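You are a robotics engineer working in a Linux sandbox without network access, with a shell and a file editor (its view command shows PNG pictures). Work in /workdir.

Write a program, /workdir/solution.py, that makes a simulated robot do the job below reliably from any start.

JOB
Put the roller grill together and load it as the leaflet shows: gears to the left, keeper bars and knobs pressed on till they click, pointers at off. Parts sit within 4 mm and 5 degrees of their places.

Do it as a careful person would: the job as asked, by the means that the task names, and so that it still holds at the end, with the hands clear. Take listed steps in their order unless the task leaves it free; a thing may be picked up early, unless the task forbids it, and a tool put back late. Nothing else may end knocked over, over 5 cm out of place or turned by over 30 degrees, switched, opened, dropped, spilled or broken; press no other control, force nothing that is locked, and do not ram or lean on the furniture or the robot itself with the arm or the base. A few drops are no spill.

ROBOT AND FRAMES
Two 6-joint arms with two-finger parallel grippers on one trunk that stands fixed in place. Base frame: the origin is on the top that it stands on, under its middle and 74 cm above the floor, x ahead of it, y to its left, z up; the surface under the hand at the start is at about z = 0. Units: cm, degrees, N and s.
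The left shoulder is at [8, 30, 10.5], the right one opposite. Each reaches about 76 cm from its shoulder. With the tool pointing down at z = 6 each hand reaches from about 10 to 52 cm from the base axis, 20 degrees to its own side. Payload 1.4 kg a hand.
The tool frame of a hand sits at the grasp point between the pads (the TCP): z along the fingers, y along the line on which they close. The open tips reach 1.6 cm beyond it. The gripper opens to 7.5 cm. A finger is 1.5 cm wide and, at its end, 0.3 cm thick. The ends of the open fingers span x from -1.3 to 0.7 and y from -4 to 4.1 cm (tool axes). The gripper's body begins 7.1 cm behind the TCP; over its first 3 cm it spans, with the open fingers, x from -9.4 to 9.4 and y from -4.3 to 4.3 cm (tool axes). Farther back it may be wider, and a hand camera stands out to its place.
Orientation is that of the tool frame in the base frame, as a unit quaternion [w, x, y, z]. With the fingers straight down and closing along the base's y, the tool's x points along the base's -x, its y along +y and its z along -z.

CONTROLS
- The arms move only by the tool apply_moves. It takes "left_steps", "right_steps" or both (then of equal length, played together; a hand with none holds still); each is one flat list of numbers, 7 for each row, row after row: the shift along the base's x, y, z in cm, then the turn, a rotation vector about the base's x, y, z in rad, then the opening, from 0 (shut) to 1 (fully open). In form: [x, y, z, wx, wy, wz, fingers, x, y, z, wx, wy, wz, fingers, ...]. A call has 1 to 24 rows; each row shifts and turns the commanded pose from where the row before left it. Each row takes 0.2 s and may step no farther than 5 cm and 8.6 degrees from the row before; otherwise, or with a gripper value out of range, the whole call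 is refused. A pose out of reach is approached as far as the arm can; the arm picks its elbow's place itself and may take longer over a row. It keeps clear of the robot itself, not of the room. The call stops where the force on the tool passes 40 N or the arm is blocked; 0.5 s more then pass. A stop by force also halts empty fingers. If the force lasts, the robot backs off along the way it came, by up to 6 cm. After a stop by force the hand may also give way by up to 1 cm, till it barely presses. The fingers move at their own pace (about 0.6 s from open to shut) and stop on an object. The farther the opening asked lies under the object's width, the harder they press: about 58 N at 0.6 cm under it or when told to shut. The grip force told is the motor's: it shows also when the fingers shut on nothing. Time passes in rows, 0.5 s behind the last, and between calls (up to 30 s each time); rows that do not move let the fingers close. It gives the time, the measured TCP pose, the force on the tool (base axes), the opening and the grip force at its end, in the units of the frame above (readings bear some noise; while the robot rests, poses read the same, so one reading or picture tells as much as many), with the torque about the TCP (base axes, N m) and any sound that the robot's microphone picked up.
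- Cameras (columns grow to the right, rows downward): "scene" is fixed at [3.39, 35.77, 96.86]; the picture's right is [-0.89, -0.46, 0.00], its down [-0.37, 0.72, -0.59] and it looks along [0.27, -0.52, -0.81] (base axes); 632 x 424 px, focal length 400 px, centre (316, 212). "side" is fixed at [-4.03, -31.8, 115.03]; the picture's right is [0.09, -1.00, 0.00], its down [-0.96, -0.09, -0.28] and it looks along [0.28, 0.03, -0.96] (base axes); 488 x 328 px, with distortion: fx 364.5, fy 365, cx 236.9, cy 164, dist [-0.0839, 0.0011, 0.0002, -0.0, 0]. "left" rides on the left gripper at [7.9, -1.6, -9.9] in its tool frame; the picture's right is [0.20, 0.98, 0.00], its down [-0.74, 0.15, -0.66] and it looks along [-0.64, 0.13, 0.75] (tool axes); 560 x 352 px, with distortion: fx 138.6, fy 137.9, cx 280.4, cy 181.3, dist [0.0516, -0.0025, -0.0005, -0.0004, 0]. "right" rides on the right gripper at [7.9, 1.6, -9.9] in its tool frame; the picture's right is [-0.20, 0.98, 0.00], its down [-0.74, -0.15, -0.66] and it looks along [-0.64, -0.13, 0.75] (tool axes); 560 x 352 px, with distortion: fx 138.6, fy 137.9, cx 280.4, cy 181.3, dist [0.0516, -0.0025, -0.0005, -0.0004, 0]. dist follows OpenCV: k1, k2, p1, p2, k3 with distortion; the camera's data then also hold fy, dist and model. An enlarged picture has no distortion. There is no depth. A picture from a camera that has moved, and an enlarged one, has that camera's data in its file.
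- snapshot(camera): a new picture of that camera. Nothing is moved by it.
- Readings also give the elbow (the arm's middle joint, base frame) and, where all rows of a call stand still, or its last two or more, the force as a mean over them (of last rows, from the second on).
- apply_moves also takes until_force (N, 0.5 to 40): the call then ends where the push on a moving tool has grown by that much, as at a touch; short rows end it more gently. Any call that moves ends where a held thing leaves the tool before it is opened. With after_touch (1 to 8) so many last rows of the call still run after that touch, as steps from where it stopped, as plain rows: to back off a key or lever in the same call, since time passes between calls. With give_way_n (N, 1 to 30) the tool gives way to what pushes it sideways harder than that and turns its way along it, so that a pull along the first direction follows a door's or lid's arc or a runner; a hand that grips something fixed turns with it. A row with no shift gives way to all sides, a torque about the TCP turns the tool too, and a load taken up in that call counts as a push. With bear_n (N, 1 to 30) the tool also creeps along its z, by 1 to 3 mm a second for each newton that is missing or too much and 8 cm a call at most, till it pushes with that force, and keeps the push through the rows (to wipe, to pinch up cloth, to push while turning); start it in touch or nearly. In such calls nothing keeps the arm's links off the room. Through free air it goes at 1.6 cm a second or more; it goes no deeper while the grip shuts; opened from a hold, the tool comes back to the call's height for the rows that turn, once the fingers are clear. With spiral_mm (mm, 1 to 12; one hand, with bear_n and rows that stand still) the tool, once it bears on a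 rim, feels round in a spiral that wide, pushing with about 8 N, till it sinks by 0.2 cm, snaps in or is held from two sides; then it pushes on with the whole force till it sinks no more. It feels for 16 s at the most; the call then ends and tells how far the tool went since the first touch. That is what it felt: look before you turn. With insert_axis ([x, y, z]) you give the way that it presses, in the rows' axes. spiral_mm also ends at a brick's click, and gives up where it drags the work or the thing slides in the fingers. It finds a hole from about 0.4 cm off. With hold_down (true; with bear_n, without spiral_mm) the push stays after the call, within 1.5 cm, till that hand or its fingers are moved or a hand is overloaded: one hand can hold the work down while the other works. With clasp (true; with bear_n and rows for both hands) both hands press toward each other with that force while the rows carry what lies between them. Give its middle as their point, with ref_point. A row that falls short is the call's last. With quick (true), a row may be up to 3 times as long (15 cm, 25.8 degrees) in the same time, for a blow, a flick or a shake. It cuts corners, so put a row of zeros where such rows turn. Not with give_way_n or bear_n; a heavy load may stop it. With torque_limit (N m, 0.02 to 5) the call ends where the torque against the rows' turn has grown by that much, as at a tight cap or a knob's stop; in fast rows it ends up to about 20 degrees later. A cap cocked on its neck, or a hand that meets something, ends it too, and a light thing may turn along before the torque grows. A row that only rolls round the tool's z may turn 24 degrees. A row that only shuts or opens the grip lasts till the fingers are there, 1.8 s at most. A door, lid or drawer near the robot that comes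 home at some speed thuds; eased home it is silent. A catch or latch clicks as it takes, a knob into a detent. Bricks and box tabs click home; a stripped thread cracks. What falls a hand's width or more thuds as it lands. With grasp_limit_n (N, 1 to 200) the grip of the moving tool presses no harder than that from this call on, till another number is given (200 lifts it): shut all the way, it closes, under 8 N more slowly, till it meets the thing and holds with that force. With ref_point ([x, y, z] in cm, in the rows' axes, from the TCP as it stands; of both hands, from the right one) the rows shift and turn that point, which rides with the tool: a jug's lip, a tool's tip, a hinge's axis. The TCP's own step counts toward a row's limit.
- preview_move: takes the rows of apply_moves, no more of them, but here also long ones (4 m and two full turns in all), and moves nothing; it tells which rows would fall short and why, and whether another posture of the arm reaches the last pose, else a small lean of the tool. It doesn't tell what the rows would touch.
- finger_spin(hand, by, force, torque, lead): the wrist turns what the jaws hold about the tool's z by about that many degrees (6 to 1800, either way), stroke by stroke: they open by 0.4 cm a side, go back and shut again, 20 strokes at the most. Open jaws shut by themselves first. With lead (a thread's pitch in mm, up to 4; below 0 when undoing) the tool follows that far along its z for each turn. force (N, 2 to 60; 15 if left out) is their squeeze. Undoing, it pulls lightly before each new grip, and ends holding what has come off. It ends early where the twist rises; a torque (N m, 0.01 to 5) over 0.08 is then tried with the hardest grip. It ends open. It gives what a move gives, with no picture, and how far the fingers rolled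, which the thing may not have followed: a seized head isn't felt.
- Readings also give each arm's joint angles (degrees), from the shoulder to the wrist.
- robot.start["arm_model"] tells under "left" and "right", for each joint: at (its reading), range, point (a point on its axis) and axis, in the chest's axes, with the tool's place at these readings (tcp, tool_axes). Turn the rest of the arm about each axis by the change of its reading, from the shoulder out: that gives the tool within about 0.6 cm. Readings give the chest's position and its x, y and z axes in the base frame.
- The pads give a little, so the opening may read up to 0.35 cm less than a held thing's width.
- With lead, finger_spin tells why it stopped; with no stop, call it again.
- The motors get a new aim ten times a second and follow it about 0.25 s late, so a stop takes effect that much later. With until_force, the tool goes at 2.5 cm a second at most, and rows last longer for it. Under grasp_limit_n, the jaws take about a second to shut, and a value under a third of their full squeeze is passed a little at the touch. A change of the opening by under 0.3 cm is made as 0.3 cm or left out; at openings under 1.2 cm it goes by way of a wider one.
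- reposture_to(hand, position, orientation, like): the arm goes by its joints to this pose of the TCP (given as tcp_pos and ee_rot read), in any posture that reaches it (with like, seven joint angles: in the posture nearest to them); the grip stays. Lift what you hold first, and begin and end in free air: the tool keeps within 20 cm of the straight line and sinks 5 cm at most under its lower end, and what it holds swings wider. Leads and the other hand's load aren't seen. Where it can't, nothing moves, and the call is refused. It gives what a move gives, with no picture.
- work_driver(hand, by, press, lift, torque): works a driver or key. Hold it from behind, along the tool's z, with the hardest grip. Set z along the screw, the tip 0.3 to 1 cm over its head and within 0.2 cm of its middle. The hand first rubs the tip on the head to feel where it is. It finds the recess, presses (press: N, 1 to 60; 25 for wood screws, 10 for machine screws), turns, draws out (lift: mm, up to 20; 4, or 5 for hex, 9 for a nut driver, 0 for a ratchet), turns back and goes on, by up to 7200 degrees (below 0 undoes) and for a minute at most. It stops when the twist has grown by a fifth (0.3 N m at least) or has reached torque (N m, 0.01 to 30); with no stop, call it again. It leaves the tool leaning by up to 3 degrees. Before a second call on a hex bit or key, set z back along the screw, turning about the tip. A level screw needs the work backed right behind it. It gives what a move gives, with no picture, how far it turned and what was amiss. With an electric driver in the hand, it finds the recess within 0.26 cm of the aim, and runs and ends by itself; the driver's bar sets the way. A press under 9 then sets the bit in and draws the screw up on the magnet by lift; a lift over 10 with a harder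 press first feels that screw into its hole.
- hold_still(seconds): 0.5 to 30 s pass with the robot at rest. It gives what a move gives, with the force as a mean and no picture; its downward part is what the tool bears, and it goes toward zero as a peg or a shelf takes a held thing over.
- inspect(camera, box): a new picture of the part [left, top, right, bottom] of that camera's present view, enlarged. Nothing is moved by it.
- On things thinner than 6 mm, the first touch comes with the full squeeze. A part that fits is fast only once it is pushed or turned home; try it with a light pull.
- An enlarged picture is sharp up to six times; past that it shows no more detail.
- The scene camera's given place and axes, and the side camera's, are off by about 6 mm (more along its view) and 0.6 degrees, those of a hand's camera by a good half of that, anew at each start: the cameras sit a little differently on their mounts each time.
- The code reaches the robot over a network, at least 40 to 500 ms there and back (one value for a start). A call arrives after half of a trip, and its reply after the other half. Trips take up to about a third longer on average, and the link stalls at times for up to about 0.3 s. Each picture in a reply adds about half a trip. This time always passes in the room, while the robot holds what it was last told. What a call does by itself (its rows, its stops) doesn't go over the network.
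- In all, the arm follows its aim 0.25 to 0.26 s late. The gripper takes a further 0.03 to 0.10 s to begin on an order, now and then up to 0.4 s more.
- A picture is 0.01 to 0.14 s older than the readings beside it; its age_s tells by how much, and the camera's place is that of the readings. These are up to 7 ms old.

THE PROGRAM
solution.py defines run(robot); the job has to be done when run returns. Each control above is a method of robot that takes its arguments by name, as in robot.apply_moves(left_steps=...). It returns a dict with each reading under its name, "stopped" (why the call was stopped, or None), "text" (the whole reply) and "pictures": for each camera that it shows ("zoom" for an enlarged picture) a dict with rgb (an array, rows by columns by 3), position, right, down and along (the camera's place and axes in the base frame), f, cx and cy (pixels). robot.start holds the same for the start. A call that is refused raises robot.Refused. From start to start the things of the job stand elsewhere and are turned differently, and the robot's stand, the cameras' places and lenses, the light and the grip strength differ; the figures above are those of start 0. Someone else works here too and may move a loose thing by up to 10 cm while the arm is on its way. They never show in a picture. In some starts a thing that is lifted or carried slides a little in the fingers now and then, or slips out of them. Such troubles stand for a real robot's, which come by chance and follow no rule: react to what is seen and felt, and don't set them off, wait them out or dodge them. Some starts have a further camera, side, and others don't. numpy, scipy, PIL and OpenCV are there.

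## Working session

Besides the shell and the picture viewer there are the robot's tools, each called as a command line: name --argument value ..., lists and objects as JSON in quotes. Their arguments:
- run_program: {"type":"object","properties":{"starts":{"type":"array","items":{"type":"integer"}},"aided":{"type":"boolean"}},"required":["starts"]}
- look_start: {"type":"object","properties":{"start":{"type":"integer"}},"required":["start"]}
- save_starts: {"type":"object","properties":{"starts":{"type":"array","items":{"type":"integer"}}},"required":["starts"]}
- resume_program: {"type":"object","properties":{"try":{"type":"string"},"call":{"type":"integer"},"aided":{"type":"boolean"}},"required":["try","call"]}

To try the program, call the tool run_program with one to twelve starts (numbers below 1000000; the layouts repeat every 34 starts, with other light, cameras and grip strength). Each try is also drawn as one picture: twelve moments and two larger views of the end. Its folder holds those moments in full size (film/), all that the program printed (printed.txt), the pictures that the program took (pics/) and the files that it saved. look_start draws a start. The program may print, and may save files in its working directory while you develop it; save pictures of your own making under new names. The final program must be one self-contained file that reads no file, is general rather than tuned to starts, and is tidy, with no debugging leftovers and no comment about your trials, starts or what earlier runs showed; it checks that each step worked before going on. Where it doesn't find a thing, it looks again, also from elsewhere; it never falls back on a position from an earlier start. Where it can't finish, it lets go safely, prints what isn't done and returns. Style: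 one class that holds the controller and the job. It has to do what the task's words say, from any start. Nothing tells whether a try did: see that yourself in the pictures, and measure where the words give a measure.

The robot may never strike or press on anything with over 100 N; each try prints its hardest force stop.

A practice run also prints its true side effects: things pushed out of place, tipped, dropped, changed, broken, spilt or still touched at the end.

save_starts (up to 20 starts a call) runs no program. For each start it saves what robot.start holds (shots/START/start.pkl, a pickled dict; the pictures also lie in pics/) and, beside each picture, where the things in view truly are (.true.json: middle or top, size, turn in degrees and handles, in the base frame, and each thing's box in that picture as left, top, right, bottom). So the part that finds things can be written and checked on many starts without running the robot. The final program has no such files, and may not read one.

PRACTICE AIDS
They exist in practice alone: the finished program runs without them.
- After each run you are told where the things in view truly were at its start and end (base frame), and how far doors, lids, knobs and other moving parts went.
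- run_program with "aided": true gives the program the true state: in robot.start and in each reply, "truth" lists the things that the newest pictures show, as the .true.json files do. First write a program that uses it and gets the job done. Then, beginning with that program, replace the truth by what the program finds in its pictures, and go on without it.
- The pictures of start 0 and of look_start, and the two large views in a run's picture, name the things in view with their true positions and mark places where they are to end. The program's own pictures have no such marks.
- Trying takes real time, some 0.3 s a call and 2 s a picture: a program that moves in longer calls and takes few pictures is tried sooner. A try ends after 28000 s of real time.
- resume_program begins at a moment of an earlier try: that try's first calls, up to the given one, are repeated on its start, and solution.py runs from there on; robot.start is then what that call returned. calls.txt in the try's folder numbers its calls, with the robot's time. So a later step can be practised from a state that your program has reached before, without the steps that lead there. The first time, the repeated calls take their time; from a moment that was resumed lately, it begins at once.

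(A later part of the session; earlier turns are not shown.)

```bash
cd /workdir && ls && wc -l src/* && cat d7.out | tail -20
```

```text
__pycache__
a.txt
b.txt
cal1.pkl
cal9.pkl
cand_102.pkl
cand_104.pkl
cand_106.pkl
cand_109.pkl
cand_110.pkl
cand_112.pkl
cand_114.pkl
cand_116.pkl
cand_119.pkl
cand_123.pkl
cand_128.pkl
cand_131.pkl
d1.py
d2.py
d3.py
d4.py
d5.py
d6.py
d7.out
d7.py
dev.py
e1.py
e2.py
e3.py
e4.py
ed.py
explib.py
gp.pkl
kin.py
leaf.pkl
lg.py
load.py
m.png
m2.png
mk.sh
mkexp.sh
mock.py
mock_a.txt
mock_b.txt
montage.py
old
pfit.py
pics
plot.py
runs
shots
solution.py
sq.py
src
start0
sv.py
t1.py
t10.py
t11.py
t12.py
t13.py
t14.py
t15.py
t16.py
t17.py
t18.py
t2.py
t3.py
t4.py
t5.py
t6.py
t7.py
t8.py
t9.py
top.py
truth.py
ver_102.pkl
ver_104.pkl
ver_106.pkl
ver_109.pkl
ver_110.pkl
ver_112.pkl
ver_114.pkl
ver_116.pkl
ver_119.pkl
ver_123.pkl
ver_128.pkl
ver_131.pkl
vis0.py
x1.py
x2.py
x3.py
x4.py
x5.py
x6.py
x7.py
  159 src/a_head.py
  184 src/b_shapes.py
  184 src/c_vision.py
   98 src/d_arm.py
  177 src/e_move.py
  127 src/f_see.py
   78 src/g_plan.py
  127 src/h_job.py
 1134 total
```

```bash
cd /workdir && cat src/a_head.py src/b_shapes.py
```

```text
"""Puts the roller grill together and loads it: pan, rollers, keeper bars, knobs, bratwursts.

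Lengths are in cm, angles in radians, and poses are 4 x 4 matrices (or stacks of them).
The grill's frame has x to its right, y to its back and z up, with the origin under its middle.
"""
import functools
import itertools
from types import SimpleNamespace as Record

import cv2
import numpy as np
from scipy import ndimage
from scipy.spatial import ConvexHull
from scipy.spatial.transform import Rotation

# ---------------------------------------------------------------- geometry

X, Y, Z = np.eye(3)
DEGREE = np.pi / 180


def length(vectors):
    return np.linalg.norm(vectors, axis=-1)


def unit(vectors):
    return vectors / np.maximum(length(vectors), 1e-9)[..., None]


def turn(vectors):
    """The rotation matrices of rotation vectors."""
    vectors = np.asarray(vectors, float)
    share = length(vectors)[..., None, None] / np.pi
    cross = vectors[..., [[0, 2, 1], [2, 0, 0], [1, 0, 0]]] * [[0, -1, 1], [1, 0, -1], [-1, 1, 0]]
    return np.eye(3) + np.sinc(share) * cross + np.sinc(share / 2) ** 2 / 2 * (cross @ cross)


def frame(positions, matrices):
    result = np.zeros(np.broadcast_shapes(np.shape(positions)[:-1], np.shape(matrices)[:-2]) + (4, 4))
    result[..., :3, :3], result[..., :3, 3], result[..., 3, 3] = matrices, positions, 1
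    return result


def pose(positions=(0, 0, 0), vectors=(0, 0, 0)):
    return frame(positions, turn(vectors))


def spins(axis, angles):
    return pose(vectors=np.multiply.outer(angles, axis))


def inverse(poses):
    return frame(-(poses[..., None, :3, 3] @ poses[..., :3, :3])[..., 0, :], np.swapaxes(poses[..., :3, :3], -1, -2))


def carry(poses, points):
    moved = np.atleast_2d(points) @ np.swapaxes(poses[..., :3, :3], -1, -2) + poses[..., None, :3, 3]
    return moved if np.ndim(points) > 1 else moved[..., 0, :]


def twist(poses):
    """Position and rotation vector of poses, as six numbers each."""
    return np.concatenate([poses[..., :3, 3], Rotation.from_matrix(poses[..., :3, :3]).as_rotvec()], axis=-1)


def untwist(numbers):
    return pose(numbers[..., :3], numbers[..., 3:])


def heading(poses):
    return np.arctan2(poses[..., 1, 0], poses[..., 0, 0])


def box(xs, ys, zs):
    return np.array(list(itertools.product(xs, ys, zs)), float)


def lathe(profile, axis=2, at=(0, 0, 0), sides=24):
    """Points of a body of revolution; the profile lists (place along the axis, radius)."""
    angles = (np.arange(sides) + 0.5) * 2 * np.pi / sides
    points = [(radius * np.cos(a), radius * np.sin(a), along) for along, radius in profile for a in angles]
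    return np.roll(points, axis + 1, axis=1) + at


def rounded(xs, ys, zs, radius):
    """Points of a box with rounded edges."""
    ball = unit(np.array([d for d in itertools.product((-1, -0.41, 0, 0.41, 1), repeat=3) if max(map(abs, d)) == 1]))
    corners = box(*[(low + radius, high - radius) for low, high in (xs, ys, zs)])
    return (corners[:, None] + radius * ball).reshape(-1, 3)


def make_shape(solids, spacing=0.3):
    """A union of convex solids, each given as (points, tone): its faces and samples along its edges.

    The tone says how the solid's colour differs from what lies around it.
    """
    planes, rows, balls = [], [], []
    for points, tone in solids:
        hull = ConvexHull(points)
        planes.append(np.unique(hull.equations.round(4), axis=0))
        middle = (points.min(0) + points.max(0)) / 2
        balls.append(np.r_[middle, length(points - middle).max()])
        for face, corner in itertools.product(range(len(hull.simplices)), range(3)):
            other = hull.neighbors[face, corner]
            first, second = hull.equations[[face, other], :3]
            if other < face or first @ second > 0.9995:
                continue
            a, b = points[np.delete(hull.simplices[face], corner)]
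            count = int(length(b - a) / spacing) + 1
            rows += [np.hstack([a + (b - a) * (k + 0.5) / count, (b - a) / count, first, second, tone]) for k in range(count)]
    points, steps, first, second, tones = np.split(np.array(rows), 5, axis=1)
    return Record(planes=planes, balls=np.array(balls), points=points, steps=steps, first=first, second=second, tones=tones,
                  corners=box(*zip(points.min(0), points.max(0))))


def hidden(shape, eye, points, grow=-0.03):
    """Which points the shape hides from the eye; all in the shape's frame."""
    rays = points - eye
    centres = shape.balls[:, :3] - eye
    along = np.clip(unit(rays) @ centres.T, 0, length(rays)[:, None])
    passes = length(centres) ** 2 - 2 * along * (unit(rays) @ centres.T) + along ** 2 < (shape.balls[:, 3] + max(grow, 0)) ** 2
    result = np.zeros(len(points), bool)
    for index in np.flatnonzero(passes.any(0)):
        planes, near = shape.planes[index], np.flatnonzero(passes[:, index] & ~result)
        outside = planes[:, :3] @ eye + planes[:, 3] - grow
        slope = rays[near] @ planes[:, :3].T
        crossing = -outside / np.where(np.abs(slope) < 1e-9, 1e-9, slope)
        enters = np.where(slope <= -1e-9, crossing, 0).max(1, initial=0)
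        leaves = np.where(slope > -1e-9, crossing, 1).min(1, initial=1)
        result[near] = enters < leaves
    return result


def block(xs, ys, zs, radius=0.0):
    """A box with a rounded skin of this thickness, as an obstacle: its middle, half sizes and skin."""
    return np.r_[np.mean([xs, ys, zs], axis=1), np.ptp([xs, ys, zs], axis=1) / 2, radius]


def around(blocks):
    """The smallest block that holds all of these."""
    middles, halves = np.array(blocks)[:, :3], np.array(blocks)[:, 3:6] + np.array(blocks)[:, 6:]
    return block(*zip((middles - halves).min(0), (middles + halves).max(0)))


def distance(points, blocks):
    """How far points lie outside the nearest of these blocks; negative inside."""
    result = np.inf
    for item in blocks:
        a, b, c = (np.abs(points[..., k] - item[k]) - item[3 + k] for k in range(3))
        outside = np.sqrt(np.maximum(a, 0) ** 2 + np.maximum(b, 0) ** 2 + np.maximum(c, 0) ** 2)
        result = np.minimum(result, outside + np.minimum(np.maximum(np.maximum(a, b), c), 0) - item[6])
    return result


def beads(points, radius=0.0):
    """Balls of one radius at these points, which stand for a moving body in clearance checks."""
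    return np.c_[points, np.full(len(points), radius)]


# ---------------------------------------------------------------- the things of the job

BRIGHT, DARK, ANY = (0.58, 0.58, 0.58), (-0.58, -0.58, -0.58), (0, 0, 0)
REDDISH, WOODEN = (0.9, -0.45, -0.45), (0.8, 0.1, -0.9)
FLOOR, WALL_TOP, PANEL_TOP, SLOT_FLOOR, PITCH, BAY_MIDDLE = 1.2, 10.0, 10.05, 7.36, 3.6, 3.8
WALLS = (-6.5, 14.1)
FULL_WIDTH = 7.5
SHAFTS = ((-11.0, 5.4), (-11.0, -4.2))


def grill_solids():
    solids = [(box((-14.8, 14.8), (-10.5, 10.5), (0.55, FLOOR)), ANY),
              (rounded((-14.8, -7.2), (-10.5, 10.5), (FLOOR, PANEL_TOP), 0.45), REDDISH),
              (box((-5.8, 13.4), (9.85, 10.5), (FLOOR, 4.95)), ANY)]
    for middle in WALLS:
        xs = (middle - 0.69, middle + 0.69)
        solids.append((box(xs, (-10.5, 10.5), (FLOOR, SLOT_FLOOR)), ANY))
        for k in range(-3, 3):
            foot = np.clip((k * PITCH + 0.45, (k + 1) * PITCH - 0.45), -10.3, 10.3)
            outer = np.abs(foot) > 10
            foot = np.where(outer, np.sign(foot) * 10.5, foot)
            top = np.where(outer, foot, foot + (0.28, -0.28))
            solids.append((np.vstack([box(xs, foot, (SLOT_FLOOR, WALL_TOP - 0.38)), box(xs, top, (WALL_TOP,))]), ANY))
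        solids += [(lathe([(WALL_TOP, 0.3), (10.67, 0.3), (10.92, 0.18)], at=(middle, y, 0), sides=16), ANY) for y in (-9.3, 9.3)]
    for x, y in SHAFTS:
        solids.append((lathe([(PANEL_TOP, 0.28), (11.08, 0.28)], at=(x, y, 0), sides=16), np.negative(REDDISH)))
        tick = box((1.88, 2.37), (-0.06, 0.06), (-0.001, 0.001))
        solids += [(carry(pose((x, y, PANEL_TOP), -Z * (k + 2) * np.pi / 4), tick), (0, 0.7, 0.7)) for k in range(7)]
    return solids


def pan_solids():
    corner = lathe([(-1.2, 0.5), (-1.08, 0.73), (-0.8, 0.9), (0.78, 0.9)])
    body = (box((-8.27, 8.27), (-7.7, 9.5), [0])[:, None] + corner).reshape(-1, 3)
    return [(body, ANY), (rounded((-2.2, 2.2), (-10.4, -8.6), (-1.15, 1.22), 0.3), DARK)]


def roller_solids():
    return [(lathe([(-8.6, 1.31), (9.15, 1.31), (9.3, 1.16)], 0), ANY), (lathe([(-9.3, 1.52), (-8.6, 1.52)], 0), DARK),
            (lathe([(-10.8, 0.34), (-9.3, 0.34)], 0, sides=16), ANY), (lathe([(9.3, 0.34), (10.8, 0.34)], 0, sides=16), ANY)]


def keeper_solids():
    holes = [lathe([(z - 0.001, 0.44), (z + 0.001, 0.44)], at=(0, y, 0), sides=16) for y in (-9.3, 9.3) for z in (-0.69, 0.69)]
    return [(points, DARK) for points in [box((-0.8, 0.8), (-10.5, 10.5), (-0.69, 0.69))] + holes]


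def knob_solids():
    return [(lathe([(-1, 1.57), (0, 1.57), (0.78, 1.53), (0.92, 1.47), (0.98, 1.33)]), DARK),
            (box((-0.125, 0.125), (-1.36, -0.17), (0.98, 0.99)), BRIGHT),
            (box((-0.125, 0.125), (-1.62, -1.4), (-0.84, 0.76)), BRIGHT)]


def bratwurst_solids():
    caps = [(end * (5.6 + 1.1 * np.sin(a)), 1.07 * np.cos(a)) for end in (-1, 1) for a in np.radians([0, 20, 40, 60, 80])]
    return [(lathe(caps, 0), REDDISH)]


def leaflet_solids():
    return [(carry(spins(X, -30 * DEGREE), box((-21.2, 21.2), (0, 0.1), (0, 30))), BRIGHT)]


def finger_solids(width):
    """The two blades of a gripper that is open by this width, in its tool frame."""
    tip = box((-0.8, 0.7), (0.03, 0.28), (1.45,))
    neck = box((-2.4, 0.7), (0.04, 0.54), (-0.6,))
    root = box((-6.5, 0.7), (0.36, 2.46), (-5.35,))
    return [((np.vstack(piece) + Y * width / 2) * (1, side, 1), DARK) for side in (-1, 1) for piece in ((tip, neck), (neck, root))]


def gripper_solids(width):
    body = [box((-9.4, 0.8), (-width / 2 - 2.7, width / 2 + 2.7), (-7.3, -5.35)), box((-9.4, 0.4), (-5.2, 5.2), (-10, -7.3)),
            lathe([(-22, 3), (-10, 3)], at=(-4.4, 0, 0), sides=8)]
    return finger_solids(width) + [(points, DARK) for points in body]


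def along(axis, half, count):
    return np.linspace(-half, half, count)[:, None] * axis


def make_grasps(centre, width, yaws, pitches, offsets, sink):
    """Ways to hold a thing where it is so wide, each as (tool pose in its frame, width, cost).

    The fingers close along y turned by a yaw and lean about that line by a pitch. Their tips reach sink below
    the centre. The offsets, each with its cost, move the grasp towards the hand camera's side.
    """
    grasps = []
    for yaw, pitch, (offset, cost) in itertools.product(np.radians(yaws), np.radians(pitches), offsets):
        tips = carry(spins(Y, np.pi - pitch), [(-0.8, 0, 1.5), (0.7, 0, 1.5), (-0.05, 0, 1.5)])
        shift = (-offset - tips[2, 0] / 2, 0, -sink - tips[:, 2].min())
        grasps.append((pose(centre, yaw * Z) @ pose(shift, (np.pi - pitch) * Y), width, cost + (pitch / 0.7) ** 2))
    return grasps


def stack_grasps(grasps):
    return Record(**dict(zip(("poses", "widths", "costs"), map(np.array, zip(*grasps)))))


def pan_grasps():
    """By the handle, or at a higher cost by a wall."""
    grasps = make_grasps((0, -9.43, 0), 2.0, (0, 180), (-10, -5, 0, 5, 10, 20, 30, 40), [(0, 0), (1.2, 0.2), (-1.2, 0.2)], 0.6)
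    for centre, yaw in (((-9.05, 0.9, 0), 90), ((9.05, 0.9, 0), 90), ((0, 10.3, 0), 0)):
        grasps += make_grasps(centre, 0.2, (yaw, yaw + 180), (-15, 0, 15, 30), [(0, 2), (4, 3), (-4, 3)], 0.55)
    return grasps


def make_kind(name, solids, spacing, blocks, grasps=(), **more):
    """A kind of thing. Beside its shape and the blocks that stand for it as an obstacle, it has:

    height, raised, lean: how high its middle lies over the table, how much higher on a stand, and how unevenly;
    flips, round: the turns that leave it the same, and whether any turn about its x axis does;
    balls: what stands for it in a hand; gap, play: how much wider the fingers open to take it and to let it go;
    seats, stops: its places in the grill, and the offsets from them at which it is lined up on the way in;
    drop: how far over its seat it is let go; clicks: whether it is pressed home.
    """
    usual = dict(height=0.0, raised=0.0, lean=0.01, flips=spins(Z, [0]), round=False, squeeze=200, gap=1.5, play=1.0, drop=0.0, clicks=False)
    return Record(name=name, shape=make_shape(solids, spacing), blocks=blocks, grasps=stack_grasps(grasps), **{**usual, **more})


PITCHES = (-30, -20, -10, 0, 8, 16, 24, 32, 39, 45)
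BOTH_WAYS = spins(Z, [0, np.pi])
GRILL = make_kind(
    "grill", grill_solids(), 0.4,
    [block((-14.8, 14.8), (-10.5, 10.5), (0, FLOOR)), block((-14.8, -5.8), (-10.5, 10.5), (0, WALL_TOP)),
     block((13.4, 14.8), (-10.5, 10.5), (0, WALL_TOP)), block((-5.8, 13.4), (9.85, 10.5), (0, 5)),
     *[block((x, x), (y, y), (WALL_TOP, 10.8), 0.3) for x, y in (*SHAFTS, *itertools.product(WALLS, (-9.3, 9.3)))]])
LEAFLET = make_kind(
    "leaflet", leaflet_solids(), 1.0,
    [block((-21.2, 21.2), (y, 18), (0, (y + 1.5) * 1.73)) for y in np.arange(0, 15, 1.5)])
REST = make_kind(
    "roller rest", [(box((-7.5, 7.5), (-12, 12), (-0.35, 0.35)), WOODEN)], 0.4,
    [block((-7.5, 7.5), (-12, 12), (-0.35, 0.35)), *[block((x - 0.7, x + 0.7), (-11.8, 11.8), (0, 2.45)) for x in (-6, 6)]],
    height=0.35, flips=BOTH_WAYS)
BOARD = make_kind(
    "sausage board", [(box((-6, 6), (-9, 9), (-0.3, 0.3)), BRIGHT)], 0.4,
    [block((-6, 6), (-9, 9), (-0.3, 0.3)), *[block((x - 0.5, x + 0.5), (-9, 9), (0, 1.9)) for x in (-4, 4)]],
    height=0.3, flips=BOTH_WAYS)
PAN = make_kind(
    "drip pan", pan_solids(), 0.4, [block((-9.15, 9.15), (-8.6, 10.4), (-1.2, 0.8)), block((-2.2, 2.2), (-10.4, -8.6), (-1.2, 1.2))],
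    pan_grasps(), height=1.2, play=1.6,
    balls=beads(np.vstack([box(np.linspace(-8.2, 8.2, 5), np.linspace(-7.6, 9.4, 5), [-0.2]), [(0, -9.5, 0)]]), 0.95),
    seats=pose([(BAY_MIDDLE, -0.9, FLOOR + 1.2)]), stops=[(0, -1.2, 9.3), (0, -1.2, 4.8), (0, -1.2, 0.9), (0, 0, 0.6)])
ROLLER = make_kind(
    "roller", roller_solids(), 0.3, [block((-8.2, 8.4), (0, 0), (0, 0), 1.31)],
    make_grasps((0, 0, 0), 2.6, (0, 180), PITCHES, [(2, 0), (3.5, 0.6), (0, 1.5)], 0.85), height=1.4, raised=1.3, round=True, play=0.6,
    balls=np.vstack([beads(along(X, 7.9, 9), 1.31), beads(along(X, 10.5, 2), 0.35)]),
    seats=pose([(BAY_MIDDLE, k * PITCH, 7.7) for k in (2, 1, 0, -1, -2)]), stops=[(0, 0, 4.15)])
KEEPER = make_kind(
    "keeper bar", keeper_solids(), 0.3, [block((-0.8, 0.8), (-10.5, 10.5), (-0.7, 0.7))],
    make_grasps((0, 0, 0), 1.6, (90, -90), PITCHES, [(2, 0), (4, 0.8), (0, 1.5)], 0.35), height=0.7, flips=BOTH_WAYS, clicks=True,
    balls=beads(along(Y, 9.9, 13), 0.7), seats=pose([(x, 0, WALL_TOP + 0.7) for x in WALLS]), stops=[(0, 0, 1.25)])
KNOB = make_kind(
    "knob", knob_solids(), 0.15, [block((0, 0), (0, 0), (-0.6, -0.4), 1.57)],
    make_grasps((0, 0, 0), 3.1, range(0, 360, 15), PITCHES[2:], [(0, 0)], 0.5), height=1.0, clicks=True,
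    balls=beads(box((-0.4, 0.4), (-0.4, 0.4), [0]), 1.0), seats=pose([(x, y, PANEL_TOP + 1) for x, y in SHAFTS]), stops=[(0, 0, 1.4)])
BRATWURST = make_kind(
    "bratwurst", bratwurst_solids(), 0.3, [block((-5.6, 5.6), (0, 0), (0, 0), 1.1)],
    make_grasps((0, 0, 0), 2.2, (0, 180), PITCHES, [(0, 0), (1.5, 0.8), (-1.5, 1), (3, 4), (-3, 4)], 0.55),
    height=1.1, raised=1.0, lean=0.05, flips=BOTH_WAYS, round=True, squeeze=4, gap=0.9, play=0.8, drop=0.35,
    balls=beads(along(X, 5.6, 7), 1.1), seats=pose([(BAY_MIDDLE, k * PITCH, 9.3) for k in (1.5, 0.5, -0.5, -1.5)]), stops=[(0, 0, 1)])
PARTS = [PAN, ROLLER, KEEPER, KNOB, BRATWURST]
STANDS = [REST, BOARD]
FINGERS = make_kind("fingers", finger_solids(FULL_WIDTH), 0.3, [])
ROOM = [block((75, 99), (-200, 200), (0, 200)), block((-3, -3), (0, 0), (0, 60), 6)]


def make_thing(kind, place):
    """A thing in the room. Once it is in the grill, seat is its pose there."""
    return Record(kind=kind, pose=place, seat=None, failures=[])


def levelled(kind, place):
    """The pose without a round thing's idle turn about its own axis, or without a flat thing's slight, unreal tilt."""
    if kind.round:
        side = unit(np.cross(Z, place[:3, 0]))
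        return frame(place[:3, 3], np.c_[place[:3, 0], side, np.cross(place[:3, 0], side)])
    return pose(place[:3, 3], heading(place) * Z) if place[2, 2] > np.cos(4 * DEGREE) else place


def alike(kind):
    """The turns that leave a thing looking the same."""
    return (kind.flips[:, None] @ spins(X, np.radians(range(-60, 61, 10) if kind.round else [0]))).reshape(-1, 4, 4)
```

```bash
cd /workdir && cat src/c_vision.py src/d_arm.py
```

```text
# ---------------------------------------------------------------- fitting shapes to pictures

SECTOR = 15 * DEGREE


def camera_pose(picture):
    axes = np.transpose([picture["right"], picture["down"], picture["along"]])
    return frame(picture["position"], Rotation.from_matrix(axes).as_matrix())


def make_view(picture, eye):
    """An undistorted picture that was taken from the pose eye."""
    return Record(eye=eye, f=picture["f"], centre=np.array([picture["cx"], picture["cy"]]) - 0.5,
                  colours=picture["rgb"].astype(np.float32) + 25, screens=[])


def project(view, points):
    """The pixels of points in the camera's frame."""
    return view.centre + view.f * points[..., :2] / np.maximum(points[..., 2:], 1e-3)


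def sample(image, pixels):
    pixels = pixels.astype(np.float32)
    return cv2.remap(image, pixels[..., 0], pixels[..., 1], cv2.INTER_LINEAR, borderMode=cv2.BORDER_REPLICATE)


def spread(shift, tilt, rise=None, swing=None):
    """The covariance of a pose with these standard deviations; along and about z they may differ."""
    return np.diag([shift, shift, shift if rise is None else rise, tilt, tilt, tilt if swing is None else swing]) ** 2


def spread_from(source, doubt):
    """The covariance that a doubt about the frame source amounts to in its parent frame."""
    lever = np.cross(np.eye(3), source[:3, 3]) @ source[:3, :3]
    passing = np.block([[source[:3, :3], lever], [np.zeros((3, 3)), source[:3, :3]]])
    return passing @ doubt @ passing.T


def in_sight(view, points, screens):
    """Which of these points lie in the picture and behind none of the screens (shape, pose, growth)."""
    local = carry(inverse(view.eye), points)
    pixels = project(view, local)
    result = (local[:, 2] > 1.5) & (pixels > 3).all(1) & (pixels < np.subtract(view.colours.shape[1::-1], 4)).all(1)
    for shape, place, grow in screens:
        back = inverse(place)
        result[result] = ~hidden(shape, carry(back, view.eye[:3, 3]), carry(back, points[result]), grow)
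    return result


def outline(shape, eye, most):
    """Up to so many of the shape's edge samples that show from an eye in its frame.

    Edges of a rare direction or tone tell the most, so they get more weight.
    """
    rays = eye - shape.points
    first, second = (rays * shape.first).sum(1) > 0, (rays * shape.second).sum(1) > 0
    rim = first != second
    chosen = np.flatnonzero(rim | (first & second & ((shape.first * shape.second).sum(1) < 0.75)))
    stride = int(len(chosen) / most) + 1
    chosen = chosen[::stride]
    chosen = chosen[~hidden(shape, eye, shape.points[chosen])]
    steps, tones = shape.steps[chosen] * stride, shape.tones[chosen] * rim[chosen, None]
    groups = np.abs(steps).argmax(1) + 3 * tones.any(1)
    return Record(points=shape.points[chosen], steps=steps, tones=tones, outward=shape.first[chosen] + shape.second[chosen],
                  rarity=(np.bincount(groups, length(steps))[groups] + 2) ** -0.5)


def seen_outline(view, shape, place, screens, most):
    """The part of a shape's outline that the view shows, with its share of the whole."""
    line = outline(shape, carry(inverse(place), view.eye[:3, 3]), most)
    shown = in_sight(view, carry(place, line.points), [*view.screens, *screens])
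    return Record(share=shown.sum() / max(len(shown), 1), **{name: values[shown] for name, values in vars(line).items()})


def find_edges(view, line, place, blur):
    """The picture's edges across each sample of an outline, and how a small move of the shape shifts the samples."""
    local = inverse(view.eye) @ place
    points = carry(local, line.points)
    pixels = project(view, points)
    along = 10 * (project(view, carry(local, line.points + line.steps / 10)) - pixels)
    across = unit(along) @ [[0, 1], [-1, 0]]
    across[((project(view, carry(local, line.points + line.outward / 50)) - pixels) * across).sum(1) < 0] *= -1
    stride = max(1, blur / 3)
    offsets = stride * np.arange(-int(3 * blur / stride) - 3, int(3 * blur / stride) + 4)
    image = cv2.GaussianBlur(view.colours, (0, 0), 0.7 * stride)
    aside = unit(along) * np.clip(length(along) / 3, 0.5, 2.5)[:, None]
    profiles = sum(sample(image, (pixels + k * aside)[:, None] + across[:, None] * offsets[:, None]) for k in (-1, 0, 1))
    change = (profiles[:, :-2] - profiles[:, 2:]) / ndimage.uniform_filter1d(profiles.mean(2), 7, axis=1)[:, 1:-1, None]
    strength = np.where(line.tones.any(1)[:, None], np.maximum((change * line.tones[:, None]).sum(2), 0), length(change))
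    before, here, after = strength[:, :-2], strength[:, 1:-1], strength[:, 2:]
    peaks = (here > before) & (here >= after)
    pull = (view.f / points[:, 2:] * np.c_[across, -(across * points[:, :2]).sum(1) / points[:, 2]]) @ local[:3, :3]
    return Record(offsets=offsets[2:-2] + peaks * stride / 2 * (before - after) / np.minimum(before - 2 * here + after, -1e-9),
                  weights=peaks * here ** 2 / (here ** 2 + 0.08 ** 2) * (0.3 + 0.7 * here / (here.max(1, keepdims=True) + 1e-9)),
                  sizes=np.minimum(length(along) / 4 / stride, 1), slopes=np.c_[pull, np.cross(line.points, pull)])


def fit(view, shape, guess, doubt, screens=(), start=None):
    """Moves a shape from a guessed pose, which has this covariance, until its outline lies on the picture's edges.

    The score is the share of the visible outline that has found an edge.
    """
    place, prior = guess if start is None else start, np.linalg.inv(doubt)
    lever = length(shape.corners).max() / 2
    slack = np.sqrt(np.diag(doubt)[:3].max() + lever ** 2 * np.diag(doubt)[3:].max())
    blur = np.clip(view.f * slack / length(guess[:3, 3] - view.eye[:3, 3]), 2, 20)
    blurs = np.geomspace(blur, 1, int(2 * np.log(blur)) + 2)
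    for count, blur in enumerate(blurs):
        if count == 0 or count == len(blurs) - 2:
            line = seen_outline(view, shape, place, screens, 400 if blur > 2 else 1500)
        if len(line.points) < 10:
            return Record(pose=guess, doubt=doubt, score=0.0, share=0.0)
        edges = find_edges(view, line, place, blur)
        strayed, step = twist(inverse(guess) @ place), np.zeros(6)
        for _ in range(6):
            near = edges.weights * np.exp(-0.5 * ((edges.offsets - (edges.slopes @ step)[:, None]) / blur) ** 2)
            found = near.sum(1) / (near.sum(1) + 0.15)
            trusted = edges.slopes.T * found * edges.sizes / (2 * blur) ** 2
            knowledge = trusted @ edges.slopes + prior
            step = np.linalg.solve(knowledge, trusted @ ((near * edges.offsets).sum(1) / (near.sum(1) + 1e-9)) - prior @ strayed)
        place = place @ untwist(step)
    return Record(pose=place, doubt=np.linalg.inv(knowledge), score=np.average(found, weights=edges.sizes * line.rarity), share=line.share)



def edge_maps(view, middle, span, scale):
    """The view laid onto the level plane around a point, as a function that gives its edges of a tone and direction."""
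    steps = (np.arange(int(span * scale) + 1) - span * scale / 2) / scale
    points = middle + np.dstack([*np.meshgrid(steps, steps), np.zeros((len(steps),) * 2)])
    pixels = project(view, carry(inverse(view.eye), points))
    blur = 0.5 * view.f / length(middle - view.eye[:3, 3]) / scale
    image = sample(cv2.GaussianBlur(view.colours, (0, 0), blur), pixels)
    shown = in_sight(view, points[::3, ::3].reshape(-1, 3), view.screens).reshape(points[::3, ::3].shape[:2])
    shown = cv2.resize(shown.astype(np.float32), image.shape[:2])
    slopes = [cv2.Sobel(image, -1, *order) / 4 / cv2.blur(image.mean(2), (5, 5))[..., None] for order in ((1, 0), (0, 1))]
    total = length(slopes[0]) ** 2 + length(slopes[1]) ** 2 + 1e-9

    @functools.cache
    def edges(tone, direction):
        change = -np.cos(direction * SECTOR) * slopes[0] - np.sin(direction * SECTOR) * slopes[1]
        strength = np.maximum(change @ tone, 0) if any(tone) else length(change)
        result = shown * strength ** 2 / (strength ** 2 + 0.12 ** 2) * (length(change) ** 2 / total) ** 4
        return cv2.GaussianBlur(cv2.dilate(result.astype(np.float32), np.ones((3, 3))), (0, 0), 0.8)

    return edges


def propose(view, kind, middle, reach):
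    """Level poses at a point's height and near it, the likeliest first, at which the view has edges like a thing's outline."""
    size, top = length(kind.shape.corners[:, :2]).max(), kind.shape.corners[:, 2].max()
    scale, level, eye = min(4, 40 / size), middle + max(top - 1.5, 0) * Z, view.eye[:3, 3]
    border, side = int((size + 3) * scale), int(2 * reach * scale)
    edges = edge_maps(view, level, (side + 2 * border) / scale, scale)
    yaws = np.linspace(0, 2 * np.pi / len(kind.flips), int(10 * size / len(kind.flips)), endpoint=False)
    scores = np.zeros((len(yaws), side, side), np.float32)
    for score, place in zip(scores, pose(middle, yaws[:, None] * Z)):
        line = outline(kind.shape, carry(inverse(place), eye), 70 * max(top, 2))
        rays = carry(place, np.array([line.points, line.points + line.steps, line.points + line.outward / 50])) - eye
        here, onward, outward = (eye + rays * (level[2] - eye[2]) / rays[..., 2:] - level) @ (1, 1j, 0)
        across = 1j * (onward - here) * np.sign(((outward - here) / (onward - here)).imag)
        weights = abs(across) * line.rarity * (line.points[:, 2] > top - 3.1) * (abs(here) * scale < border)
        for index in np.flatnonzero(weights):
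            column, row = round(border + here[index].real * scale), round(border + here[index].imag * scale)
            direction = round(np.angle(across[index]) / SECTOR) % round(2 * np.pi / SECTOR)
            score += weights[index] / weights.sum() * edges(tuple(line.tones[index]), direction)[row:row + side, column:column + side]
    window = (len(yaws) // 3, int(3 * scale), int(3 * scale))
    peaks = np.argwhere((scores > 0.35) & (scores == ndimage.maximum_filter(scores, window, mode=("wrap", "nearest", "nearest"))))
    peaks = peaks[np.argsort(-scores[tuple(peaks.T)])]
    return pose(middle + (peaks[:, ::-1] - side / 2) * (1, 1, 0) / scale, yaws[peaks[:, :1]] * Z)


def spot_grill(view):
    """The two rough poses of the grill that go with the biggest red patch over the table, its control box."""
    xs, ys = np.meshgrid(np.arange(8, 62, 0.5), np.arange(-50, 50, 0.5))
    points = np.dstack([xs, ys, np.full(xs.shape, 8.5)])
    colours = np.log(sample(view.colours, project(view, carry(inverse(view.eye), points))))
    shown = in_sight(view, points.reshape(-1, 3), []).reshape(xs.shape)
    red, green, blue = np.moveaxis(colours - np.median(colours[shown], axis=0), -1, 0)
    patches = ndimage.label(ndimage.binary_opening(shown & (red - green > 0.25) & (red - green > 2.5 * (green - blue)), iterations=2))[0]
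    sizes = np.bincount(patches.ravel(), patches.ravel() > 0)
    if sizes.max() < 250:
        return []
    centre, sides, angle = cv2.minAreaRect(points[patches == sizes.argmax(), :2].astype(np.float32))
    return [pose((*centre, 0), np.radians(angle + 90 * (sides[0] > sides[1]) + flip) * Z) @ pose(11 * X) for flip in (0, 180)]
# ---------------------------------------------------------------- the arms

JOINTS = [0, 1, 3, 4, 5, 6]
STRAIGHT_AHEAD = np.array([0, 0, 90, 0, 90, 0]) * DEGREE
FRICTION = np.array([0.45, 1.3, 1.0, 1.2, 1.2, 0.9]) * DEGREE
STIFFNESS = np.array([80, 80, 80, 10, 10, 10])
FINGER_BEADS = 48
ARM_DOUBT = spread(0.07, 0.003)
VIEW_DOUBT = spread(0.2, 0.006)
GRIP_DOUBT = np.diag([0.4, 0.12, 0.3, 0.015, 0.05, 0.02]) ** 2


def make_arm(start, name):
    """An arm's model, with its angles counted from the posture that holds the hand straight ahead."""
    model = start["arm_model"][name]
    chest = frame(start["chest position"], np.transpose(start["chest axes"]))
    tool = chest @ frame(model["tcp"], Rotation.from_matrix(np.transpose(model["tool_axes"])).as_matrix())
    arm = Record(name=name, points=carry(chest, model["point"])[JOINTS], offsets=np.zeros(6), shift=np.zeros(3),
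                 axes=unit(np.array(model["axis"])[JOINTS] @ chest[:3, :3].T))
    moves = links(arm, STRAIGHT_AHEAD - np.radians(model["at"])[JOINTS])
    arm.points = np.array([carry(move, point) for move, point in zip(moves, arm.points)])
    arm.signs = np.sign([(move[:3, :3] @ axis).sum() for move, axis in zip(moves, arm.axes)])
    arm.axes = np.array([Z, Y, Y, Y, Z, X])
    arm.tool = moves[5] @ tool
    arm.wrist = np.r_[arm.points[4, :2], arm.points[5, 2]]
    arm.limits = np.sort((np.radians(model["range"])[JOINTS] - STRAIGHT_AHEAD[:, None]) * arm.signs[:, None]).T
    arm.limits[0, 2] = -62 * DEGREE
    arm.mount = arm.given_mount = inverse(tool) @ camera_pose(start["pictures"][name])
    arm.lags = np.array([-FRICTION, FRICTION])
    arm.opening, arm.load = FULL_WIDTH, None
    return arm


def links(arm, angles):
    """How each of the six links has moved at these joint angles."""
    turns = turn(angles[..., None] * arm.axes)
    hinges = frame(arm.points - (turns @ arm.points[..., None])[..., 0], turns)
    hinges[..., 0, :3, 3] += arm.shift
    return list(itertools.accumulate(np.moveaxis(hinges, -3, 0), np.matmul))


def tool_at(arm, angles):
    return links(arm, angles)[5] @ arm.tool


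def angles_for(arm, tools):
    """The joint angles for tool poses, and how far they keep from the joints' ends (negative: out of reach)."""
    moves = tools @ inverse(arm.tool)
    wrist = carry(moves, arm.wrist) - arm.points[0] - arm.shift
    swing = np.arctan2(wrist[..., 1], wrist[..., 0])
    rest = turn(-swing[..., None] * Z) @ moves[..., :3, :3]
    pitch = np.arctan2(-rest[..., 2, 0], rest[..., 0, 0])
    shoulder, upper, fore, hand = np.diff(np.vstack([arm.points[:4], arm.wrist]), axis=0) @ (1, 0, -1j)
    span = length(wrist[..., :2]) - 1j * wrist[..., 2] - shoulder - hand * np.exp(1j * pitch)
    cosine = (abs(span) ** 2 - abs(upper) ** 2 - abs(fore) ** 2) / (2 * abs(upper * fore))
    elbow = np.arccos(np.clip(cosine, -1, 1)) - np.angle(fore / upper)
    lean = np.angle(span / (upper + fore * np.exp(1j * elbow)))
    angles = np.stack([swing, lean, elbow, pitch - lean - elbow, np.arcsin(np.clip(rest[..., 1, 0], -1, 1)),
                       np.arctan2(-rest[..., 1, 2], rest[..., 1, 1])], axis=-1)
    return angles, room(arm, angles)


def room(arm, angles):
    readings = angles - arm.offsets
    return np.minimum(readings - arm.limits[0], arm.limits[1] - readings).min(-1)


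def hand_beads(arm, width):
    """The fingers, the gripper's body and its camera as balls in the tool frame."""
    levels = [(1.45, -0.8, 0.28, 3), (0.8, -1.3, 0.36, 3), (0.1, -1.85, 0.45, 3), (-0.6, -2.4, 0.54, 3),
              (-1.7, -3.35, 1.0, 4), (-2.9, -4.4, 1.47, 4), (-4.1, -5.4, 1.95, 4)]
    blade = np.vstack([box(np.linspace(back, 0.7, count), [width / 2 + thick], [z]) for z, back, thick, count in levels])
    body = [box(np.linspace(-8.2, -0.4, 4), np.linspace(-half, half, 4), [z]) for half, z in ((width / 2 + 1.5, -6.5), (4, -8.6))]
    camera = carry(arm.mount, -1.8 * Z)
    return np.vstack([beads(blade), beads(blade * (1, -1, 1)), beads(np.vstack(body), 1.3), beads([camera], 2.6),
                      beads(np.linspace(camera, (-4.4, 0, -13), 5)[1:-1], 1.2), beads([(-4.4, 0, -13)], 3.6)])


def link_beads(arm, moves):
    """Upper arm, forearm and wrist as balls, for links that have moved like this."""
    upper, fore = np.linspace(*arm.points[1:3], 6)[1:], np.linspace(*arm.points[2:4], 6)[1:]
    return np.concatenate([carry(moves[1], upper), carry(moves[2], fore), carry(moves[3], [arm.wrist, arm.wrist + 6.5 * Z])], axis=-2), 4.5


def arm_blocks(arm):
    """An arm as an obstacle: its foot, its upper arm and the rest, each as (link, blocks)."""
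    foot, shoulder, elbow, wrist = arm.points[:4]
    return [(0, [block(*np.transpose([foot - 6 * Z, foot + 4 * Z]), 5.9)]), (1, [block(*np.transpose([shoulder, elbow]), 5.3)]),
            (2, [block(*np.transpose([elbow, wrist]), 4.5)]),
            (5, [block(*np.transpose([arm.wrist + (0, -5, -12), arm.wrist + (17, 5, 4)]), 2)])]


def eased(rows):
    """Shares of a way that begin and end gently, where the longest step is about 1 / rows of it."""
    count = int(1.5 * rows) + 2
    return (1 - np.cos(np.arange(1, count + 1) * np.pi / count)) / 2
```

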